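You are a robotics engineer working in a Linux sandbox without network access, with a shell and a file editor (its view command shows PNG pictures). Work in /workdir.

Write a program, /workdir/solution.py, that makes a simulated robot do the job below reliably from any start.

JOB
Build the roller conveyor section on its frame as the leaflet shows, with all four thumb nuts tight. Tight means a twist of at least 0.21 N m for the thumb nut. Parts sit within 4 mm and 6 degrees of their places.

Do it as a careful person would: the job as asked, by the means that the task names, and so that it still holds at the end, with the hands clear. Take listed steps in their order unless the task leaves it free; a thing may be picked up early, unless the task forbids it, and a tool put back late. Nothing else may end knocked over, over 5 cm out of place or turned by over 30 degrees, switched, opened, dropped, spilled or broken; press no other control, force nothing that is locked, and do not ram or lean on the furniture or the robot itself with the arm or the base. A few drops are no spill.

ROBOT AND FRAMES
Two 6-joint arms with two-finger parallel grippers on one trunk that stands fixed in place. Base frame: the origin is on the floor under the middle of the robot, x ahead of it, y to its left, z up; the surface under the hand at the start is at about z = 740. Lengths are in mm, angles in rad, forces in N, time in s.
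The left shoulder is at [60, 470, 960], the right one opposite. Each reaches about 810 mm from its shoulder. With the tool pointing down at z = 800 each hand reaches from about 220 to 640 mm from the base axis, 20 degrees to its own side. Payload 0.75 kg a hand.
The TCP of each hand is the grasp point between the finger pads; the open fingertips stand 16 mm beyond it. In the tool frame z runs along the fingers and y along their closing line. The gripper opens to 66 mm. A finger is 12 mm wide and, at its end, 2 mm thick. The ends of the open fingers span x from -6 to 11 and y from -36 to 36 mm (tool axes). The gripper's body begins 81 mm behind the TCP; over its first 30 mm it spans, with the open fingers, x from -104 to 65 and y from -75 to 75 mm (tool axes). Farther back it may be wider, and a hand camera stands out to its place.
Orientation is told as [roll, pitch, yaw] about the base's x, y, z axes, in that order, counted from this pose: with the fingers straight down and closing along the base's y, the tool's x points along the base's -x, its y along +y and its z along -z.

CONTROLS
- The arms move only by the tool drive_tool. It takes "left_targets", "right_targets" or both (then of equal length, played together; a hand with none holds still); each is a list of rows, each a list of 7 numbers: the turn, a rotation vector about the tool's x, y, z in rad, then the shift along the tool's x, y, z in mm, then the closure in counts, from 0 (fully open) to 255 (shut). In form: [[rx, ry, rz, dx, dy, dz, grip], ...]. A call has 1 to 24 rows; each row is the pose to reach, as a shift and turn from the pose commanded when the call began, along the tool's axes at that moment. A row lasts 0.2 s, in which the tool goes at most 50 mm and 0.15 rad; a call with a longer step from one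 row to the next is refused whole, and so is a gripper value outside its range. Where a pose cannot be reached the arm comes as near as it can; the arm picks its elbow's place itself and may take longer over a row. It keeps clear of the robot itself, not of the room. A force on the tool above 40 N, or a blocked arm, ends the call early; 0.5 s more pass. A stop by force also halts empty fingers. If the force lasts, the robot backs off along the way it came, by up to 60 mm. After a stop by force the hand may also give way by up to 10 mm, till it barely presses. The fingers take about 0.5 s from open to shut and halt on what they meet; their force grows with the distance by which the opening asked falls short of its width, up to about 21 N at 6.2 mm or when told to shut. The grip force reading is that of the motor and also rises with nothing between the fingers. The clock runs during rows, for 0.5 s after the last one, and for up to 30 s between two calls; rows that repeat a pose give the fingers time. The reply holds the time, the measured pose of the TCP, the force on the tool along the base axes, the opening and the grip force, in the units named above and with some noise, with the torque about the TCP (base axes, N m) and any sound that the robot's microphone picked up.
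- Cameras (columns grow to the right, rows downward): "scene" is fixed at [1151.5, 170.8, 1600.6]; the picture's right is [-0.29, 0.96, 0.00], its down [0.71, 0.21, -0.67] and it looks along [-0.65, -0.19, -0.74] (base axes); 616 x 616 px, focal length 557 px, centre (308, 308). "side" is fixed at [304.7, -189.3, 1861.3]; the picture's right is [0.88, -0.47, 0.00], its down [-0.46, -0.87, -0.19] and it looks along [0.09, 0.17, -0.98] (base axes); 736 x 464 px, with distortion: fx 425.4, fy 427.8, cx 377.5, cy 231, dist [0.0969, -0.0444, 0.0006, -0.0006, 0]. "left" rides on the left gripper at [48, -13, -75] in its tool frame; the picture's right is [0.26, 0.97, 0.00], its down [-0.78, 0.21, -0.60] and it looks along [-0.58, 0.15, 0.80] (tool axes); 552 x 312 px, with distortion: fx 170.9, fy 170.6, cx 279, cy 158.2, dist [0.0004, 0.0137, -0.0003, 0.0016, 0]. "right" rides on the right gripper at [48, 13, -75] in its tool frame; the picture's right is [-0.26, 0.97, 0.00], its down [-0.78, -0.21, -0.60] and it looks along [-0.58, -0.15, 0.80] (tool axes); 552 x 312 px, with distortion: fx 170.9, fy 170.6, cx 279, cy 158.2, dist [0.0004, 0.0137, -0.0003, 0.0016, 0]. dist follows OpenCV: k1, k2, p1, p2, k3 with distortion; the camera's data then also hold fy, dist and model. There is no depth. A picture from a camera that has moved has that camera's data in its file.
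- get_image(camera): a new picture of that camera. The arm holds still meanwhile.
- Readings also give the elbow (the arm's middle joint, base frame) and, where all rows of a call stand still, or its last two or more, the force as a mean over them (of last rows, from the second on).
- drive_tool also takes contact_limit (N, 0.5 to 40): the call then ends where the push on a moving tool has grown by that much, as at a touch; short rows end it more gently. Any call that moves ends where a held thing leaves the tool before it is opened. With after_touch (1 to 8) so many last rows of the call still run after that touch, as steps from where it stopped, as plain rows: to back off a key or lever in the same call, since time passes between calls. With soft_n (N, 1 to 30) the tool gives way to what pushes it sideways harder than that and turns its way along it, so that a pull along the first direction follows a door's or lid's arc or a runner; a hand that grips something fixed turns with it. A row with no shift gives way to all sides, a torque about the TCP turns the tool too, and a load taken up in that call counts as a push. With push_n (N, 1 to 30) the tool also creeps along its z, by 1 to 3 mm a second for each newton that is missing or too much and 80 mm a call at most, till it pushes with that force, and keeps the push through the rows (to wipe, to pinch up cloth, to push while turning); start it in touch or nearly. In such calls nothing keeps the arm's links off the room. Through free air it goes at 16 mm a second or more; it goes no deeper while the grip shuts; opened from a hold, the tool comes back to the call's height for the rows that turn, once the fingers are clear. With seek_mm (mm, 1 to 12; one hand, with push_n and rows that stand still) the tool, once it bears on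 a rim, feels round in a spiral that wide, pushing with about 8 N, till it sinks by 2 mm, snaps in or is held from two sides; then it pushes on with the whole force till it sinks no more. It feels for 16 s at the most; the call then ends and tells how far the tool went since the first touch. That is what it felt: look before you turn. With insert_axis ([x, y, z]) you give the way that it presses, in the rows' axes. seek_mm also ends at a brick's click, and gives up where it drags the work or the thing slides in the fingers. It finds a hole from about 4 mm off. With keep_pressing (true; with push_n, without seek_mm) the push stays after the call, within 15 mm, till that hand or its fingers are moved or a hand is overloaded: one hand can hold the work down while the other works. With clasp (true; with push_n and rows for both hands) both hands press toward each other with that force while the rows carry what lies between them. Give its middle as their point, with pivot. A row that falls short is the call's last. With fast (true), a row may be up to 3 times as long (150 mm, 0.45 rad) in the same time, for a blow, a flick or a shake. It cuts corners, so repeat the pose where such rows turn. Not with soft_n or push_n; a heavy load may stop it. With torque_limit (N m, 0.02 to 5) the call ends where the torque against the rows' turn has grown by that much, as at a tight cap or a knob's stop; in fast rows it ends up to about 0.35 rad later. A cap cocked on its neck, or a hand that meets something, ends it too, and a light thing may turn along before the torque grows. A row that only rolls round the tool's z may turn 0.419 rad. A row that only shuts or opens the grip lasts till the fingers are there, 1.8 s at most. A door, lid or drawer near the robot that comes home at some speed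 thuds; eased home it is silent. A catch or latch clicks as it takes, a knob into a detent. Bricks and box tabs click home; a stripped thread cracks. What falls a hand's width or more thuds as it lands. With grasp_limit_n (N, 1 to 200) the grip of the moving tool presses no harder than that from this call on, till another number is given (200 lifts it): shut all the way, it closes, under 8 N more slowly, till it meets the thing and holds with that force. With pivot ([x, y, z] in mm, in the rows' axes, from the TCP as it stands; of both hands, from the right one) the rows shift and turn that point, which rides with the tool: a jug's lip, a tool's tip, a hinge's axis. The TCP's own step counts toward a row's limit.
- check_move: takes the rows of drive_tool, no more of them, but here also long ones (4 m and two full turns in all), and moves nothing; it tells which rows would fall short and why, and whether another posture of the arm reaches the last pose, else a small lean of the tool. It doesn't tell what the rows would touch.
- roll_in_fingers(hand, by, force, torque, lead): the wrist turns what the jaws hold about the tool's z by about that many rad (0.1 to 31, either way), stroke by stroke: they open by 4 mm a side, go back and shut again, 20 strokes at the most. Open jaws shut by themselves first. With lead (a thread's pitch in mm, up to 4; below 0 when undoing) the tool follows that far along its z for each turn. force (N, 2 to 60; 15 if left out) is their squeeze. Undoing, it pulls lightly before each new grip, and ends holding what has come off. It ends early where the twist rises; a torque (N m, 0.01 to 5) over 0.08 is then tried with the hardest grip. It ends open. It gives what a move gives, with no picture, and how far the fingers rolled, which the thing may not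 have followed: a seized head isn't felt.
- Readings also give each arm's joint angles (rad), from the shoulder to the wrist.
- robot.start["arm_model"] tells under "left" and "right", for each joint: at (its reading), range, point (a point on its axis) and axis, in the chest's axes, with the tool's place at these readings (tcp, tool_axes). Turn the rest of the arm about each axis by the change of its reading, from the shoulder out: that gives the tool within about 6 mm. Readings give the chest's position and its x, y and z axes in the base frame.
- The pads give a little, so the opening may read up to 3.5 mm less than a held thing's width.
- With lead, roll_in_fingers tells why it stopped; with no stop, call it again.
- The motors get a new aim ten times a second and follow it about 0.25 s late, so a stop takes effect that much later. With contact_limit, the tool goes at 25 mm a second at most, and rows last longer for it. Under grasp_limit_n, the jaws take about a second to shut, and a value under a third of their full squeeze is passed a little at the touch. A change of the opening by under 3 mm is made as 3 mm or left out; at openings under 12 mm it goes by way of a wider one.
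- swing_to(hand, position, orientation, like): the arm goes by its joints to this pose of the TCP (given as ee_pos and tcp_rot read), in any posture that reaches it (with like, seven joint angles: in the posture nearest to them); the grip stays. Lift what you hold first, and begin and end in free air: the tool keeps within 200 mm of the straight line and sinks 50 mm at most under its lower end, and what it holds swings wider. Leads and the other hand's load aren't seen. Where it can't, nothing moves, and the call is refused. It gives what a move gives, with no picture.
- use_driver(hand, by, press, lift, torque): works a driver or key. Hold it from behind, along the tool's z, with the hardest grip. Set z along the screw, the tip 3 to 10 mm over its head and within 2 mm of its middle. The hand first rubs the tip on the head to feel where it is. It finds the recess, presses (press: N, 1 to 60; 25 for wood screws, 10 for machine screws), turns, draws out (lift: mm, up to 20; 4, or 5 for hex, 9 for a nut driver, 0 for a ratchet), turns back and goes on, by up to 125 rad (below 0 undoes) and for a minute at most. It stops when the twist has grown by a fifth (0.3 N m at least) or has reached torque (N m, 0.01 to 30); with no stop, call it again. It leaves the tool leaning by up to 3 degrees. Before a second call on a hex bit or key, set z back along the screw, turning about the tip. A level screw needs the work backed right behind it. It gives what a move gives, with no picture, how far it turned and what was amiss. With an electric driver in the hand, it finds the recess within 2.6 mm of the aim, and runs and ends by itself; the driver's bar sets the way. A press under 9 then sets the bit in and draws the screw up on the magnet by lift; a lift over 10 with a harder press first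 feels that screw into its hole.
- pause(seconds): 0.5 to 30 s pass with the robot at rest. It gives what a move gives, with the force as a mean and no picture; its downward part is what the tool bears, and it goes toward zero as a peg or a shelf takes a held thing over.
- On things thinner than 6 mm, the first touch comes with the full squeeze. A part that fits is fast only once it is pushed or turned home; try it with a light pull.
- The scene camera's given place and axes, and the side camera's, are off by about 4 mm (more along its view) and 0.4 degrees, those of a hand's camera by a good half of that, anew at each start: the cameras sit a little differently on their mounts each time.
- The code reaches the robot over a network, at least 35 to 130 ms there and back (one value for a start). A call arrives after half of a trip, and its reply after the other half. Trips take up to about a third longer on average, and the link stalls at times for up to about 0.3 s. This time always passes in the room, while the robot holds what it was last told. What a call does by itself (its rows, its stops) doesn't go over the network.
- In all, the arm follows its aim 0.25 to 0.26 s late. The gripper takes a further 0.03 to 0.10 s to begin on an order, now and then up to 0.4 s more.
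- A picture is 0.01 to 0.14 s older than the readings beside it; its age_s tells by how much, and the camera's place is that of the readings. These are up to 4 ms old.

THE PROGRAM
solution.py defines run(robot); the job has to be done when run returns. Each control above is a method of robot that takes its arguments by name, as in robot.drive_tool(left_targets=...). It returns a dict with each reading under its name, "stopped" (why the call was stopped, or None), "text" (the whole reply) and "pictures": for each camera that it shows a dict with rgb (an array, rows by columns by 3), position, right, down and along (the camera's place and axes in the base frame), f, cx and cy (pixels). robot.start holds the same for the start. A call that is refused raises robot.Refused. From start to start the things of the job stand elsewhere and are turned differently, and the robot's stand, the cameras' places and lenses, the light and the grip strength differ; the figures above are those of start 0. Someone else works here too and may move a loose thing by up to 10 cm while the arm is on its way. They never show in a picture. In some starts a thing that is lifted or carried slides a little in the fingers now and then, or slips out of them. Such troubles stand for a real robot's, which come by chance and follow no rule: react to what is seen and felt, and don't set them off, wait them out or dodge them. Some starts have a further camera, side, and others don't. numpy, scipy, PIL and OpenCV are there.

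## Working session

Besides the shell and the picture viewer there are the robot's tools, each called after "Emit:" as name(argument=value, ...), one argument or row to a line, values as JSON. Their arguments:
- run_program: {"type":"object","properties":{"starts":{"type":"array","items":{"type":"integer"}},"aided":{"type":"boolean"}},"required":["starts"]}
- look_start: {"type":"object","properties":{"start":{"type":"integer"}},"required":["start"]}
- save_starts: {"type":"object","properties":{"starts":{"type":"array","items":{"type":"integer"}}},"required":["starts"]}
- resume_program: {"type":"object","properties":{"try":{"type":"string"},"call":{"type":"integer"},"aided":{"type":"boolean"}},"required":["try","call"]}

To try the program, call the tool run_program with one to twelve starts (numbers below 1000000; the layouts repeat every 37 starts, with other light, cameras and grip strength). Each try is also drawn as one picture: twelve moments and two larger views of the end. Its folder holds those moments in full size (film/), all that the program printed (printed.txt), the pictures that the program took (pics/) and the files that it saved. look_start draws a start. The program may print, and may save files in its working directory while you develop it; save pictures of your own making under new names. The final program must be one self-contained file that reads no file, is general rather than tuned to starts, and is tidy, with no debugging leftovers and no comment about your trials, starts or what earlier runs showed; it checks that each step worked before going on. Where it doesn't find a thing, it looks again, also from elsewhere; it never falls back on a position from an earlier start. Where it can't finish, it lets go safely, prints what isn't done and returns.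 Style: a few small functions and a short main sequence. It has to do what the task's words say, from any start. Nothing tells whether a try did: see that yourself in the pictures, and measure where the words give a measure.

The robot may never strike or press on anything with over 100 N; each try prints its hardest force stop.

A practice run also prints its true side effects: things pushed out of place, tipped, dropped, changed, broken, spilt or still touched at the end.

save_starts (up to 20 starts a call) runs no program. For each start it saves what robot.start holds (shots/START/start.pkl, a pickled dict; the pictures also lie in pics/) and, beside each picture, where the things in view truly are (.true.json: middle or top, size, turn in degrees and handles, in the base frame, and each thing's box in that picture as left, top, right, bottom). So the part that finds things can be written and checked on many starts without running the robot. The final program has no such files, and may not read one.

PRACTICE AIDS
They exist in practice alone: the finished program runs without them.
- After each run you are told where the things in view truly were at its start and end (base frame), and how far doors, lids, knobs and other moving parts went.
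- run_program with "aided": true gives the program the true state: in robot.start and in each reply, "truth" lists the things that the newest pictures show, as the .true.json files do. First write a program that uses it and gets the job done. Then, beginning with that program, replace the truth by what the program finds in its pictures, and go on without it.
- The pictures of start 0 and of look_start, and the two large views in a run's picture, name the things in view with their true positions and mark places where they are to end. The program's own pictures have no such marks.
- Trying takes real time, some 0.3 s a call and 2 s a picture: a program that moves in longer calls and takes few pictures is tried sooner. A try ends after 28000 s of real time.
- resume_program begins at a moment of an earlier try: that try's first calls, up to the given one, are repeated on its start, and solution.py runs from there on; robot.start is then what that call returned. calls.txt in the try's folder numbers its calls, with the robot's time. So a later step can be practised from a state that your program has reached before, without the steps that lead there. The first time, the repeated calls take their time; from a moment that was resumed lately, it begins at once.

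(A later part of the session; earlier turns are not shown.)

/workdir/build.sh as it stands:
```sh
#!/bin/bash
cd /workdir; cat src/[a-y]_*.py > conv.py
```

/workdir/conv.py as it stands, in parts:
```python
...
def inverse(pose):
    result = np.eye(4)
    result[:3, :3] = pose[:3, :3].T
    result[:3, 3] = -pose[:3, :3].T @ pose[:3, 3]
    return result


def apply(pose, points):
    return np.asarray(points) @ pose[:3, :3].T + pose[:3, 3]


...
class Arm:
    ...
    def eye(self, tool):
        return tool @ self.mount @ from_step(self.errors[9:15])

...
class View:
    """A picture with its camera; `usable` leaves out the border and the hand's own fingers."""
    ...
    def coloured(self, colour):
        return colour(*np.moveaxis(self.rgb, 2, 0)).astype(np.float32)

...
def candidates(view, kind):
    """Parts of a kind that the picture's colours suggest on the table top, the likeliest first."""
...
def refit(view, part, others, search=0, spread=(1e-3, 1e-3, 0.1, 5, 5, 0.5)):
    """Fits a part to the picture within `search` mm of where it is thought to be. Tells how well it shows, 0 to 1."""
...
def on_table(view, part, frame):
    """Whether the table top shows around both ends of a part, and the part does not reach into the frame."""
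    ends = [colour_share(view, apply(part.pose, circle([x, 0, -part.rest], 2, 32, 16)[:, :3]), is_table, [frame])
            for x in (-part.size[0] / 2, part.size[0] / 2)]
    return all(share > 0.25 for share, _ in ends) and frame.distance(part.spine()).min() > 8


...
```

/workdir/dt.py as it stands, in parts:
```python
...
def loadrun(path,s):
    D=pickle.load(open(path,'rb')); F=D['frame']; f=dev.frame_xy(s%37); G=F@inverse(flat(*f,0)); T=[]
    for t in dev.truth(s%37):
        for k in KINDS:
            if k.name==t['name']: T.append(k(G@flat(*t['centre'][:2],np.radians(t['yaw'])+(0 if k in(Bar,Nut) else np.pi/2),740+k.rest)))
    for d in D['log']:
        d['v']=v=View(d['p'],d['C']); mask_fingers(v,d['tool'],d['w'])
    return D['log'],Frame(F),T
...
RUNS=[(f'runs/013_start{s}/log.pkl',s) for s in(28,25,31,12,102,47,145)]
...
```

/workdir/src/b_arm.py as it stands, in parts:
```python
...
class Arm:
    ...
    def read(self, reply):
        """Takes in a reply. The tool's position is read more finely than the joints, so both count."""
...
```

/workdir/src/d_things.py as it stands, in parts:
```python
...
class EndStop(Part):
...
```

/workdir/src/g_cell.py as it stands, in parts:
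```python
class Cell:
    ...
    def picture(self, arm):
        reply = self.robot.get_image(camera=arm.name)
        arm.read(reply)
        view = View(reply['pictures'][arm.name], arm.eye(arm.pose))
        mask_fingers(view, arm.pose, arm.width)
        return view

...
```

Emit:
run_program(
  starts=[0,4,10,13,29,31],
)

```text
start 0: the program crashed; ended at 7 s after 4 calls; force stops 0; side effects: none; picture: runs/014_start0/film.png
truly, at the start (base frame, mm): steel roller middle [343.0, 345.0, 761.0], turned 0.0 degrees; steel roller middle [451.0, 345.0, 761.0], turned 180.0 degrees; steel roller middle [499.0, 345.0, 761.0], turned 0.0 degrees; brake roller middle [395.0, 345.0, 761.0], turned 0.0 degrees; steel roller middle [603.0, 345.0, 761.0], turned 0.0 degrees; brake roller middle [551.0, 345.0, 761.0], turned 0.0 degrees; end stop middle [520.0, -315.0, 789.0], turned -90.0 degrees; guide bar middle [720.0, -232.0, 748.0], turned 3.0 degrees; guide bar middle [557.0, -414.0, 748.0], turned -177.0 degrees; thumb nut middle [339.0, 141.0, 748.0], turned 167.0 degrees; thumb nut middle [344.0, -85.0, 748.0], turned 42.0 degrees; thumb nut middle [286.0, 61.0, 748.0], turned 13.0 degrees; thumb nut middle [343.0, 204.0, 748.0], turned -88.0 degrees; conveyor frame middle [500.0, 50.0, 777.0], turned -90.0 degrees
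truly, at the end (base frame, mm): steel roller middle [343.0, 345.0, 761.0], turned 0.0 degrees; steel roller middle [451.0, 345.0, 761.0], turned 180.0 degrees; steel roller middle [499.0, 345.0, 761.0], turned 0.0 degrees; brake roller middle [395.0, 345.0, 761.0], turned 0.0 degrees; steel roller middle [603.0, 345.0, 761.0], turned 0.0 degrees; brake roller middle [551.0, 345.0, 761.0], turned 0.0 degrees; end stop middle [520.0, -315.0, 789.0], turned -90.0 degrees; guide bar middle [720.0, -232.0, 748.0], turned 3.0 degrees; guide bar middle [557.0, -414.0, 748.0], turned -177.0 degrees; thumb nut middle [339.0, 141.0, 748.0], turned 167.0 degrees; thumb nut middle [344.0, -85.0, 748.0], turned 42.0 degrees; thumb nut middle [286.0, 61.0, 748.0], turned 13.0 degrees; thumb nut middle [343.0, 204.0, 748.0], turned -88.0 degrees; conveyor frame middle [500.0, 50.0, 777.0], turned -90.0 degrees

cpu 0 calls 4 [520.  20. 740.] 
Traceback (most recent call last):
  File "/workdir/exp1.py", line 8, in run
    try: cell.explore()
         ~~~~~~~~~~~~^^
  File "/workdir/conv.py", line 980, in explore
    self.find_frame()
    ~~~~~~~~~~~~~~~^^
  File "/workdir/conv.py", line 936, in find_frame
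    if self.look_from(arm, (x - 170, y * arm.side, 1060), self.frame.place, yaw * arm.side, 150).shows_frame:
       ~~~~~~~~~~~~~~^^^^^^^^^^^^^^^^^^^^^^^^^^^^^^^^^^^^^^^^^^^^^^^^^^^^^^^^^^^^^^^^^^^^^^^^^^^
  File "/workdir/conv.py", line 930, in look_from
    return self.look(arm, search)
           ~~~~~~~~~^^^^^^^^^^^^^
  File "/workdir/conv.py", line 904, in look
    view = self.picture(arm)
  File "/workdir/conv.py", line 889, in picture
    arm.read(reply)
    ~~~~~~~~^^^^^^^
  File "/workdir/conv.py", line 176, in read
    joints = np.delete(np.array(reply[self.name + '_joint angles'], float), 2)
                                ~~~~~^^^^^^^^^^^^^^^^^^^^^^^^^^^^^
KeyError: 'left_joint angles'

start 4: the program crashed; ended at 7 s after 4 calls; force stops 0; side effects: none; picture: runs/014_start4/film.png
truly, at the start (base frame, mm): steel roller middle [443.0, 245.0, 761.0], turned 0.0 degrees; steel roller middle [551.0, 245.0, 761.0], turned 180.0 degrees; steel roller middle [599.0, 245.0, 761.0], turned 0.0 degrees; brake roller middle [495.0, 245.0, 761.0], turned 0.0 degrees; steel roller middle [703.0, 245.0, 761.0], turned 0.0 degrees; brake roller middle [651.0, 245.0, 761.0], turned 0.0 degrees; end stop middle [620.0, -415.0, 789.0], turned -90.0 degrees; guide bar middle [590.0, -257.0, 748.0], turned 1.0 degrees; guide bar middle [639.0, -369.0, 748.0], turned -3.0 degrees; thumb nut middle [429.0, -57.0, 748.0], turned 66.0 degrees; thumb nut middle [412.0, 32.0, 748.0], turned 92.0 degrees; thumb nut middle [394.0, 102.0, 748.0], turned 81.0 degrees; thumb nut middle [407.0, -186.0, 748.0], turned -11.0 degrees; conveyor frame middle [600.0, -50.0, 777.0], turned -90.0 degrees
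truly, at the end (base frame, mm): steel roller middle [443.0, 245.0, 761.0], turned 0.0 degrees; steel roller middle [551.0, 245.0, 761.0], turned 180.0 degrees; steel roller middle [599.0, 245.0, 761.0], turned 0.0 degrees; brake roller middle [495.0, 245.0, 761.0], turned 0.0 degrees; steel roller middle [703.0, 245.0, 761.0], turned 0.0 degrees; brake roller middle [651.0, 245.0, 761.0], turned 0.0 degrees; end stop middle [620.0, -415.0, 789.0], turned -90.0 degrees; guide bar middle [590.0, -257.0, 748.0], turned 1.0 degrees; guide bar middle [639.0, -369.0, 748.0], turned -3.0 degrees; thumb nut middle [429.0, -57.0, 748.0], turned 66.0 degrees; thumb nut middle [412.0, 32.0, 748.0], turned 92.0 degrees; thumb nut middle [394.0, 102.0, 748.0], turned 81.0 degrees; thumb nut middle [407.0, -186.0, 748.0], turned -11.0 degrees; conveyor frame middle [600.0, -50.0, 777.0], turned -90.0 degrees

cpu 0 calls 4 [520.  20. 740.] 
Traceback (most recent call last):
  File "/workdir/exp1.py", line 8, in run
    try: cell.explore()
         ~~~~~~~~~~~~^^
  File "/workdir/conv.py", line 980, in explore
    self.find_frame()
    ~~~~~~~~~~~~~~~^^
  File "/workdir/conv.py", line 936, in find_frame
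    if self.look_from(arm, (x - 170, y * arm.side, 1060), self.frame.place, yaw * arm.side, 150).shows_frame:
       ~~~~~~~~~~~~~~^^^^^^^^^^^^^^^^^^^^^^^^^^^^^^^^^^^^^^^^^^^^^^^^^^^^^^^^^^^^^^^^^^^^^^^^^^^
  File "/workdir/conv.py", line 930, in look_from
    return self.look(arm, search)
           ~~~~~~~~~^^^^^^^^^^^^^
  File "/workdir/conv.py", line 904, in look
    view = self.picture(arm)
  File "/workdir/conv.py", line 889, in picture
    arm.read(reply)
    ~~~~~~~~^^^^^^^
  File "/workdir/conv.py", line 176, in read
    joints = np.delete(np.array(reply[self.name + '_joint angles'], float), 2)
                                ~~~~~^^^^^^^^^^^^^^^^^^^^^^^^^^^^^
KeyError: 'left_joint angles'

start 10: the program crashed; ended at 7 s after 4 calls; force stops 0; side effects: none; picture: runs/014_start10/film.png
truly, at the start (base frame, mm): steel roller middle [293.0, 395.0, 761.0], turned 0.0 degrees; steel roller middle [401.0, 395.0, 761.0], turned 180.0 degrees; steel roller middle [449.0, 395.0, 761.0], turned 0.0 degrees; brake roller middle [345.0, 395.0, 761.0], turned 0.0 degrees; steel roller middle [553.0, 395.0, 761.0], turned 0.0 degrees; brake roller middle [501.0, 395.0, 761.0], turned 0.0 degrees; end stop middle [470.0, -265.0, 789.0], turned -90.0 degrees; guide bar middle [483.0, -393.0, 748.0], turned -154.0 degrees; guide bar middle [429.0, -184.0, 748.0], turned -4.0 degrees; thumb nut middle [594.0, 146.0, 748.0], turned -176.0 degrees; thumb nut middle [296.0, 49.0, 748.0], turned 87.0 degrees; thumb nut middle [301.0, 175.0, 748.0], turned 5.0 degrees; thumb nut middle [341.0, -121.0, 748.0], turned -74.0 degrees; conveyor frame middle [450.0, 100.0, 777.0], turned -90.0 degrees; conveyor leaflet middle [739.0, 124.0, 873.0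], turned -86.0 degrees
truly, at the end (base frame, mm): steel roller middle [293.0, 395.0, 761.0], turned 0.0 degrees; steel roller middle [401.0, 395.0, 761.0], turned 180.0 degrees; steel roller middle [449.0, 395.0, 761.0], turned 0.0 degrees; brake roller middle [345.0, 395.0, 761.0], turned 0.0 degrees; steel roller middle [553.0, 395.0, 761.0], turned 0.0 degrees; brake roller middle [501.0, 395.0, 761.0], turned 0.0 degrees; end stop middle [470.0, -265.0, 789.0], turned -90.0 degrees; guide bar middle [483.0, -393.0, 748.0], turned -154.0 degrees; guide bar middle [429.0, -184.0, 748.0], turned -4.0 degrees; thumb nut middle [594.0, 146.0, 748.0], turned -176.0 degrees; thumb nut middle [296.0, 49.0, 748.0], turned 87.0 degrees; thumb nut middle [301.0, 175.0, 748.0], turned 5.0 degrees; thumb nut middle [341.0, -121.0, 748.0], turned -74.0 degrees; conveyor frame middle [450.0, 100.0, 777.0], turned -90.0 degrees

cpu 0 calls 4 [520.  20. 740.] 
Traceback (most recent call last):
  File "/workdir/exp1.py", line 8, in run
    try: cell.explore()
         ~~~~~~~~~~~~^^
  File "/workdir/conv.py", line 980, in explore
    self.find_frame()
    ~~~~~~~~~~~~~~~^^
  File "/workdir/conv.py", line 936, in find_frame
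    if self.look_from(arm, (x - 170, y * arm.side, 1060), self.frame.place, yaw * arm.side, 150).shows_frame:
       ~~~~~~~~~~~~~~^^^^^^^^^^^^^^^^^^^^^^^^^^^^^^^^^^^^^^^^^^^^^^^^^^^^^^^^^^^^^^^^^^^^^^^^^^^
  File "/workdir/conv.py", line 930, in look_from
    return self.look(arm, search)
           ~~~~~~~~~^^^^^^^^^^^^^
  File "/workdir/conv.py", line 904, in look
    view = self.picture(arm)
  File "/workdir/conv.py", line 889, in picture
    arm.read(reply)
    ~~~~~~~~^^^^^^^
  File "/workdir/conv.py", line 176, in read
    joints = np.delete(np.array(reply[self.name + '_joint angles'], float), 2)
                                ~~~~~^^^^^^^^^^^^^^^^^^^^^^^^^^^^^
KeyError: 'left_joint angles'

start 13: the program crashed; ended at 8 s after 4 calls; force stops 0; side effects: none; picture: runs/014_start13/film.png
truly, at the start (base frame, mm): steel roller middle [443.0, 345.0, 761.0], turned 0.0 degrees; steel roller middle [551.0, 345.0, 761.0], turned 180.0 degrees; steel roller middle [599.0, 345.0, 761.0], turned 0.0 degrees; brake roller middle [495.0, 345.0, 761.0], turned 0.0 degrees; steel roller middle [703.0, 345.0, 761.0], turned 0.0 degrees; brake roller middle [651.0, 345.0, 761.0], turned 0.0 degrees; end stop middle [620.0, -315.0, 789.0], turned -90.0 degrees; guide bar middle [614.0, -166.0, 748.0], turned 0.0 degrees; guide bar middle [730.0, -242.0, 748.0], turned -6.0 degrees; thumb nut middle [396.0, -185.0, 748.0], turned -95.0 degrees; thumb nut middle [393.0, -34.0, 748.0], turned 177.0 degrees; thumb nut middle [428.0, 207.0, 748.0], turned 99.0 degrees; thumb nut middle [445.0, 40.0, 748.0], turned 26.0 degrees
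truly, at the end (base frame, mm): steel roller middle [443.0, 345.0, 761.0], turned 0.0 degrees; steel roller middle [551.0, 345.0, 761.0], turned 180.0 degrees; steel roller middle [599.0, 345.0, 761.0], turned 0.0 degrees; brake roller middle [495.0, 345.0, 761.0], turned 0.0 degrees; steel roller middle [703.0, 345.0, 761.0], turned 0.0 degrees; brake roller middle [651.0, 345.0, 761.0], turned 0.0 degrees; end stop middle [620.0, -315.0, 789.0], turned -90.0 degrees; guide bar middle [614.0, -166.0, 748.0], turned 0.0 degrees; guide bar middle [730.0, -242.0, 748.0], turned -6.0 degrees; thumb nut middle [396.0, -185.0, 748.0], turned -95.0 degrees; thumb nut middle [393.0, -34.0, 748.0], turned 177.0 degrees; thumb nut middle [428.0, 207.0, 748.0], turned 99.0 degrees; thumb nut middle [445.0, 40.0, 748.0], turned 26.0 degrees; conveyor frame middle [600.0, 50.0, 777.0], turned -90.0 degrees

cpu 0 calls 4 [520.  20. 740.] 
Traceback (most recent call last):
  File "/workdir/exp1.py", line 8, in run
    try: cell.explore()
         ~~~~~~~~~~~~^^
  File "/workdir/conv.py", line 980, in explore
    self.find_frame()
    ~~~~~~~~~~~~~~~^^
  File "/workdir/conv.py", line 936, in find_frame
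    if self.look_from(arm, (x - 170, y * arm.side, 1060), self.frame.place, yaw * arm.side, 150).shows_frame:
       ~~~~~~~~~~~~~~^^^^^^^^^^^^^^^^^^^^^^^^^^^^^^^^^^^^^^^^^^^^^^^^^^^^^^^^^^^^^^^^^^^^^^^^^^^
  File "/workdir/conv.py", line 930, in look_from
    return self.look(arm, search)
           ~~~~~~~~~^^^^^^^^^^^^^
  File "/workdir/conv.py", line 904, in look
    view = self.picture(arm)
  File "/workdir/conv.py", line 889, in picture
    arm.read(reply)
    ~~~~~~~~^^^^^^^
  File "/workdir/conv.py", line 176, in read
    joints = np.delete(np.array(reply[self.name + '_joint angles'], float), 2)
                                ~~~~~^^^^^^^^^^^^^^^^^^^^^^^^^^^^^
KeyError: 'left_joint angles'

start 29: the program crashed; ended at 7 s after 4 calls; force stops 0; side effects: none; picture: runs/014_start29/film.png
truly, at the start (base frame, mm): steel roller middle [293.0, 395.0, 761.0], turned 0.0 degrees; steel roller middle [401.0, 395.0, 761.0], turned 180.0 degrees; steel roller middle [449.0, 395.0, 761.0], turned 0.0 degrees; brake roller middle [345.0, 395.0, 761.0], turned 0.0 degrees; steel roller middle [553.0, 395.0, 761.0], turned 0.0 degrees; brake roller middle [501.0, 395.0, 761.0], turned 0.0 degrees; end stop middle [470.0, -265.0, 789.0], turned -90.0 degrees; guide bar middle [429.0, -111.0, 748.0], turned -2.0 degrees; guide bar middle [555.0, -182.0, 748.0], turned -174.0 degrees; thumb nut middle [239.0, 127.0, 748.0], turned -167.0 degrees; thumb nut middle [241.0, 278.0, 748.0], turned -145.0 degrees; thumb nut middle [232.0, 208.0, 748.0], turned 70.0 degrees; thumb nut middle [296.0, 119.0, 748.0], turned 18.0 degrees; conveyor frame middle [450.0, 100.0, 777.0], turned -90.0 degrees; conveyor leaflet middle [735.0, 93.0, 873.0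], turned -101.0 degrees
truly, at the end (base frame, mm): steel roller middle [293.0, 395.0, 761.0], turned 0.0 degrees; steel roller middle [401.0, 395.0, 761.0], turned 180.0 degrees; steel roller middle [449.0, 395.0, 761.0], turned 0.0 degrees; brake roller middle [345.0, 395.0, 761.0], turned 0.0 degrees; steel roller middle [553.0, 395.0, 761.0], turned 0.0 degrees; brake roller middle [501.0, 395.0, 761.0], turned 0.0 degrees; end stop middle [470.0, -265.0, 789.0], turned -90.0 degrees; guide bar middle [429.0, -111.0, 748.0], turned -2.0 degrees; guide bar middle [555.0, -182.0, 748.0], turned -174.0 degrees; thumb nut middle [239.0, 127.0, 748.0], turned -167.0 degrees; thumb nut middle [241.0, 278.0, 748.0], turned -145.0 degrees; thumb nut middle [232.0, 208.0, 748.0], turned 70.0 degrees; thumb nut middle [296.0, 119.0, 748.0], turned 18.0 degrees; conveyor frame middle [450.0, 100.0, 777.0], turned -90.0 degrees; conveyor leaflet middle [735.0, 93.0, 873.0], turned -101.0 degrees

cpu 0 calls 4 [520.  20. 740.] 
Traceback (most recent call last):
  File "/workdir/exp1.py", line 8, in run
    try: cell.explore()
         ~~~~~~~~~~~~^^
  File "/workdir/conv.py", line 980, in explore
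    self.find_frame()
    ~~~~~~~~~~~~~~~^^
  File "/workdir/conv.py", line 936, in find_frame
    if self.look_from(arm, (x - 170, y * arm.side, 1060), self.frame.place, yaw * arm.side, 150).shows_frame:
       ~~~~~~~~~~~~~~^^^^^^^^^^^^^^^^^^^^^^^^^^^^^^^^^^^^^^^^^^^^^^^^^^^^^^^^^^^^^^^^^^^^^^^^^^^
  File "/workdir/conv.py", line 930, in look_from
    return self.look(arm, search)
           ~~~~~~~~~^^^^^^^^^^^^^
  File "/workdir/conv.py", line 904, in look
    view = self.picture(arm)
  File "/workdir/conv.py", line 889, in picture
    arm.read(reply)
    ~~~~~~~~^^^^^^^
  File "/workdir/conv.py", line 176, in read
    joints = np.delete(np.array(reply[self.name + '_joint angles'], float), 2)
                                ~~~~~^^^^^^^^^^^^^^^^^^^^^^^^^^^^^
KeyError: 'left_joint angles'

start 31: the program crashed; ended at 7 s after 4 calls; force stops 0; side effects: none; picture: runs/014_start31/film.png
truly, at the start (base frame, mm): steel roller middle [343.0, 395.0, 761.0], turned 0.0 degrees; steel roller middle [451.0, 395.0, 761.0], turned 180.0 degrees; steel roller middle [499.0, 395.0, 761.0], turned 0.0 degrees; brake roller middle [395.0, 395.0, 761.0], turned 0.0 degrees; steel roller middle [603.0, 395.0, 761.0], turned 0.0 degrees; brake roller middle [551.0, 395.0, 761.0], turned 0.0 degrees; end stop middle [520.0, -265.0, 789.0], turned -90.0 degrees; guide bar middle [418.0, -136.0, 748.0], turned 177.0 degrees; guide bar middle [420.0, -201.0, 748.0], turned -3.0 degrees; thumb nut middle [310.0, 153.0, 748.0], turned 135.0 degrees; thumb nut middle [638.0, 63.0, 748.0], turned -89.0 degrees; thumb nut middle [359.0, -7.0, 748.0], turned -49.0 degrees; thumb nut middle [292.0, -79.0, 748.0], turned 164.0 degrees; conveyor frame middle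 [500.0, 100.0, 777.0], turned -90.0 degrees
truly, at the end (base frame, mm): steel roller middle [343.0, 395.0, 761.0], turned 0.0 degrees; steel roller middle [451.0, 395.0, 761.0], turned 180.0 degrees; steel roller middle [499.0, 395.0, 761.0], turned 0.0 degrees; brake roller middle [395.0, 395.0, 761.0], turned 0.0 degrees; steel roller middle [603.0, 395.0, 761.0], turned 0.0 degrees; brake roller middle [551.0, 395.0, 761.0], turned 0.0 degrees; end stop middle [520.0, -265.0, 789.0], turned -90.0 degrees; guide bar middle [418.0, -136.0, 748.0], turned 177.0 degrees; guide bar middle [420.0, -201.0, 748.0], turned -3.0 degrees; thumb nut middle [310.0, 153.0, 748.0], turned 135.0 degrees; thumb nut middle [638.0, 63.0, 748.0], turned -89.0 degrees; thumb nut middle [359.0, -7.0, 748.0], turned -49.0 degrees; thumb nut middle [292.0, -79.0, 748.0], turned 164.0 degrees; conveyor frame middle [500.0, 100.0, 777.0], turned -90.0 degrees

cpu 0 calls 4 [520.  20. 740.] 
Traceback (most recent call last):
  File "/workdir/exp1.py", line 8, in run
    try: cell.explore()
         ~~~~~~~~~~~~^^
  File "/workdir/conv.py", line 980, in explore
    self.find_frame()
    ~~~~~~~~~~~~~~~^^
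  File "/workdir/conv.py", line 936, in find_frame
    if self.look_from(arm, (x - 170, y * arm.side, 1060), self.frame.place, yaw * arm.side, 150).shows_frame:
       ~~~~~~~~~~~~~~^^^^^^^^^^^^^^^^^^^^^^^^^^^^^^^^^^^^^^^^^^^^^^^^^^^^^^^^^^^^^^^^^^^^^^^^^^^
  File "/workdir/conv.py", line 930, in look_from
    return self.look(arm, search)
           ~~~~~~~~~^^^^^^^^^^^^^
  File "/workdir/conv.py", line 904, in look
    view = self.picture(arm)
  File "/workdir/conv.py", line 889, in picture
    arm.read(reply)
    ~~~~~~~~^^^^^^^
  File "/workdir/conv.py", line 176, in read
    joints = np.delete(np.array(reply[self.name + '_joint angles'], float), 2)
                                ~~~~~^^^^^^^^^^^^^^^^^^^^^^^^^^^^^
KeyError: 'left_joint angles'
```

```bash
cd /workdir && python - <<'E'
p='src/g_cell.py'; s=open(p).read()
s=s.replace('''        reply = self.robot.get_image(camera=arm.name)
        arm.read(reply)
        view = View(reply['pictures'][arm.name], arm.eye(arm.pose))
''','''        view = View(self.robot.get_image(camera=arm.name)['pictures'][arm.name], arm.eye(arm.pose))
''')
open(p,'w').write(s)
E
./build.sh
```

```text
(no output)
```

Emit:
run_program(
  starts=[4],
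)

```text
start 4: the program ran to its end; ended at 220 s after 105 calls; force stops 0; side effects: none; picture: runs/015_start4/film.png
truly, at the start (base frame, mm): steel roller middle [443.0, 245.0, 761.0], turned 0.0 degrees; steel roller middle [551.0, 245.0, 761.0], turned 180.0 degrees; steel roller middle [599.0, 245.0, 761.0], turned 0.0 degrees; brake roller middle [495.0, 245.0, 761.0], turned 0.0 degrees; steel roller middle [703.0, 245.0, 761.0], turned 0.0 degrees; brake roller middle [651.0, 245.0, 761.0], turned 0.0 degrees; end stop middle [620.0, -415.0, 789.0], turned -90.0 degrees; guide bar middle [590.0, -257.0, 748.0], turned 1.0 degrees; guide bar middle [639.0, -369.0, 748.0], turned -3.0 degrees; thumb nut middle [429.0, -57.0, 748.0], turned 66.0 degrees; thumb nut middle [412.0, 32.0, 748.0], turned 92.0 degrees; thumb nut middle [394.0, 102.0, 748.0], turned 81.0 degrees; thumb nut middle [407.0, -186.0, 748.0], turned -11.0 degrees; conveyor frame middle [600.0, -50.0, 777.0], turned -90.0 degrees
truly, at the end (base frame, mm): steel roller middle [443.0, 245.0, 761.0], turned 0.0 degrees; steel roller middle [551.0, 245.0, 761.0], turned 180.0 degrees; steel roller middle [599.0, 245.0, 761.0], turned 0.0 degrees; brake roller middle [495.0, 245.0, 761.0], turned 0.0 degrees; steel roller middle [703.0, 245.0, 761.0], turned 0.0 degrees; brake roller middle [651.0, 245.0, 761.0], turned 0.0 degrees; end stop middle [620.0, -415.0, 789.0], turned -90.0 degrees; guide bar middle [590.0, -257.0, 748.0], turned 1.0 degrees; guide bar middle [639.0, -369.0, 748.0], turned -3.0 degrees; thumb nut middle [429.0, -57.0, 748.0], turned 66.0 degrees; thumb nut middle [412.0, 32.0, 748.0], turned 92.0 degrees; thumb nut middle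 [394.0, 102.0, 748.0], turned 81.0 degrees; thumb nut middle [407.0, -186.0, 748.0], turned -11.0 degrees
0.91/469 0.95/516 0.95/556 0.92/393 0.91/471 0.94/397 0.83/407 0.93/500 0.97/574 0.91/388 0.97/486 0.96/413 0.86/404 0.89/429 0.96/430 0.94/557 0.91/251 0.87/273 0.88/414 0.97/389 0.96/605 0.95/250 0.85/257 0.88/457 0.93/281 0.94/532 0.93/108 0.98/280 0.87/470 0.96/332 0.97/464 0.93/199 0.95/339 0.92/486 0.90/516 0.92/558 0.94/323 0.80/223 0.91/307 0.92/441 0.97/622 0.97/281 0.83/181
cpu 43 calls 105 [599.37 -49.44 740.  ] gu 0.98 th 0.95 th 0.94 th 0.93 th 0.92 br 0.82 st 0.78 st 0.78 gu 0.75 st 0.74 br 0.74 st 0.61 en 0.41
```

```bash
cd /workdir && cat > t.py <<'E'
from dt import *
for path,s in RUNS[:5]:
    L,F,T=loadrun(path,s); tt=[x for x in T if type(x) is EndStop][0]
    for i,d in enumerate(L):
        if d['tag']!='sur' or d['h']=='left': continue
        v=d['v']; cs=candidates(v,EndStop); o=[]
        for c in cs[:6]:
            e0=apply(inverse(tt.pose),c.place); ot=on_table(v,c,F); Q=refit(v,c,[F],9); e=apply(inverse(tt.pose),c.place)
            o.append('(%.0f,%.0f)%d Q%.2f d%.2f (%.0f,%.0f)'%(*e0[:2],ot,Q,c.doubt,*e[:2]))
        print(s,i,len(cs),' | '.join(o[:3]))
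L,F,T=loadrun(*RUNS[0]); 
ims=[np.hstack([L[i]['v'].rgb[:,:,::-1],255*np.dstack([L[i]['v'].coloured(EndStop.colour)]*3)]) for i in(20,21,23)]
cv2.imwrite('v/g.png',np.vstack(ims).astype(np.uint8))
E
python t.py
```

```text
28 18 0 
28 19 1 (1,2)1 Q0.78 d0.38 (-1,1)
28 20 1 (-1,3)1 Q0.92 d1.64 (-2,0)
28 21 1 (-5,1)1 Q0.77 d2.02 (-0,0)
28 23 1 (-1,-3)1 Q1.00 d1.64 (-2,-1)
25 18 0 
25 19 2 (-7,7)1 Q0.82 d0.35 (-3,2) | (-3,634)0 Q0.18 d2.60 (6,626)
25 20 1 (-1,3)1 Q0.67 d2.21 (-1,0)
25 21 0 
25 23 1 (1,1)1 Q0.98 d1.58 (-1,0)
31 18 0 
31 19 1 (-4,6)1 Q0.85 d0.37 (-0,1)
31 20 1 (-2,2)1 Q0.79 d1.79 (-2,0)
31 21 1 (-36,3)1 Q0.34 d3.76 (-30,3)
31 23 1 (1,-0)1 Q0.97 d1.84 (-2,1)
12 18 0 
12 19 1 (-3,6)0 Q0.83 d0.39 (-2,2)
12 20 1 (-3,1)1 Q0.81 d2.09 (0,0)
12 21 1 (-42,2)0 Q0.39 d2.18 (-45,-1)
12 23 1 (-2,-1)1 Q0.97 d1.71 (-2,-0)
102 18 0 
102 19 1 (1,-0)1 Q0.80 d0.38 (-2,2)
102 20 1 (-2,2)1 Q0.98 d1.62 (-1,-0)
102 21 1 (-4,-0)1 Q0.51 d1.67 (-3,-3)
102 23 1 (1,-1)1 Q0.92 d2.10 (-2,-0)
```

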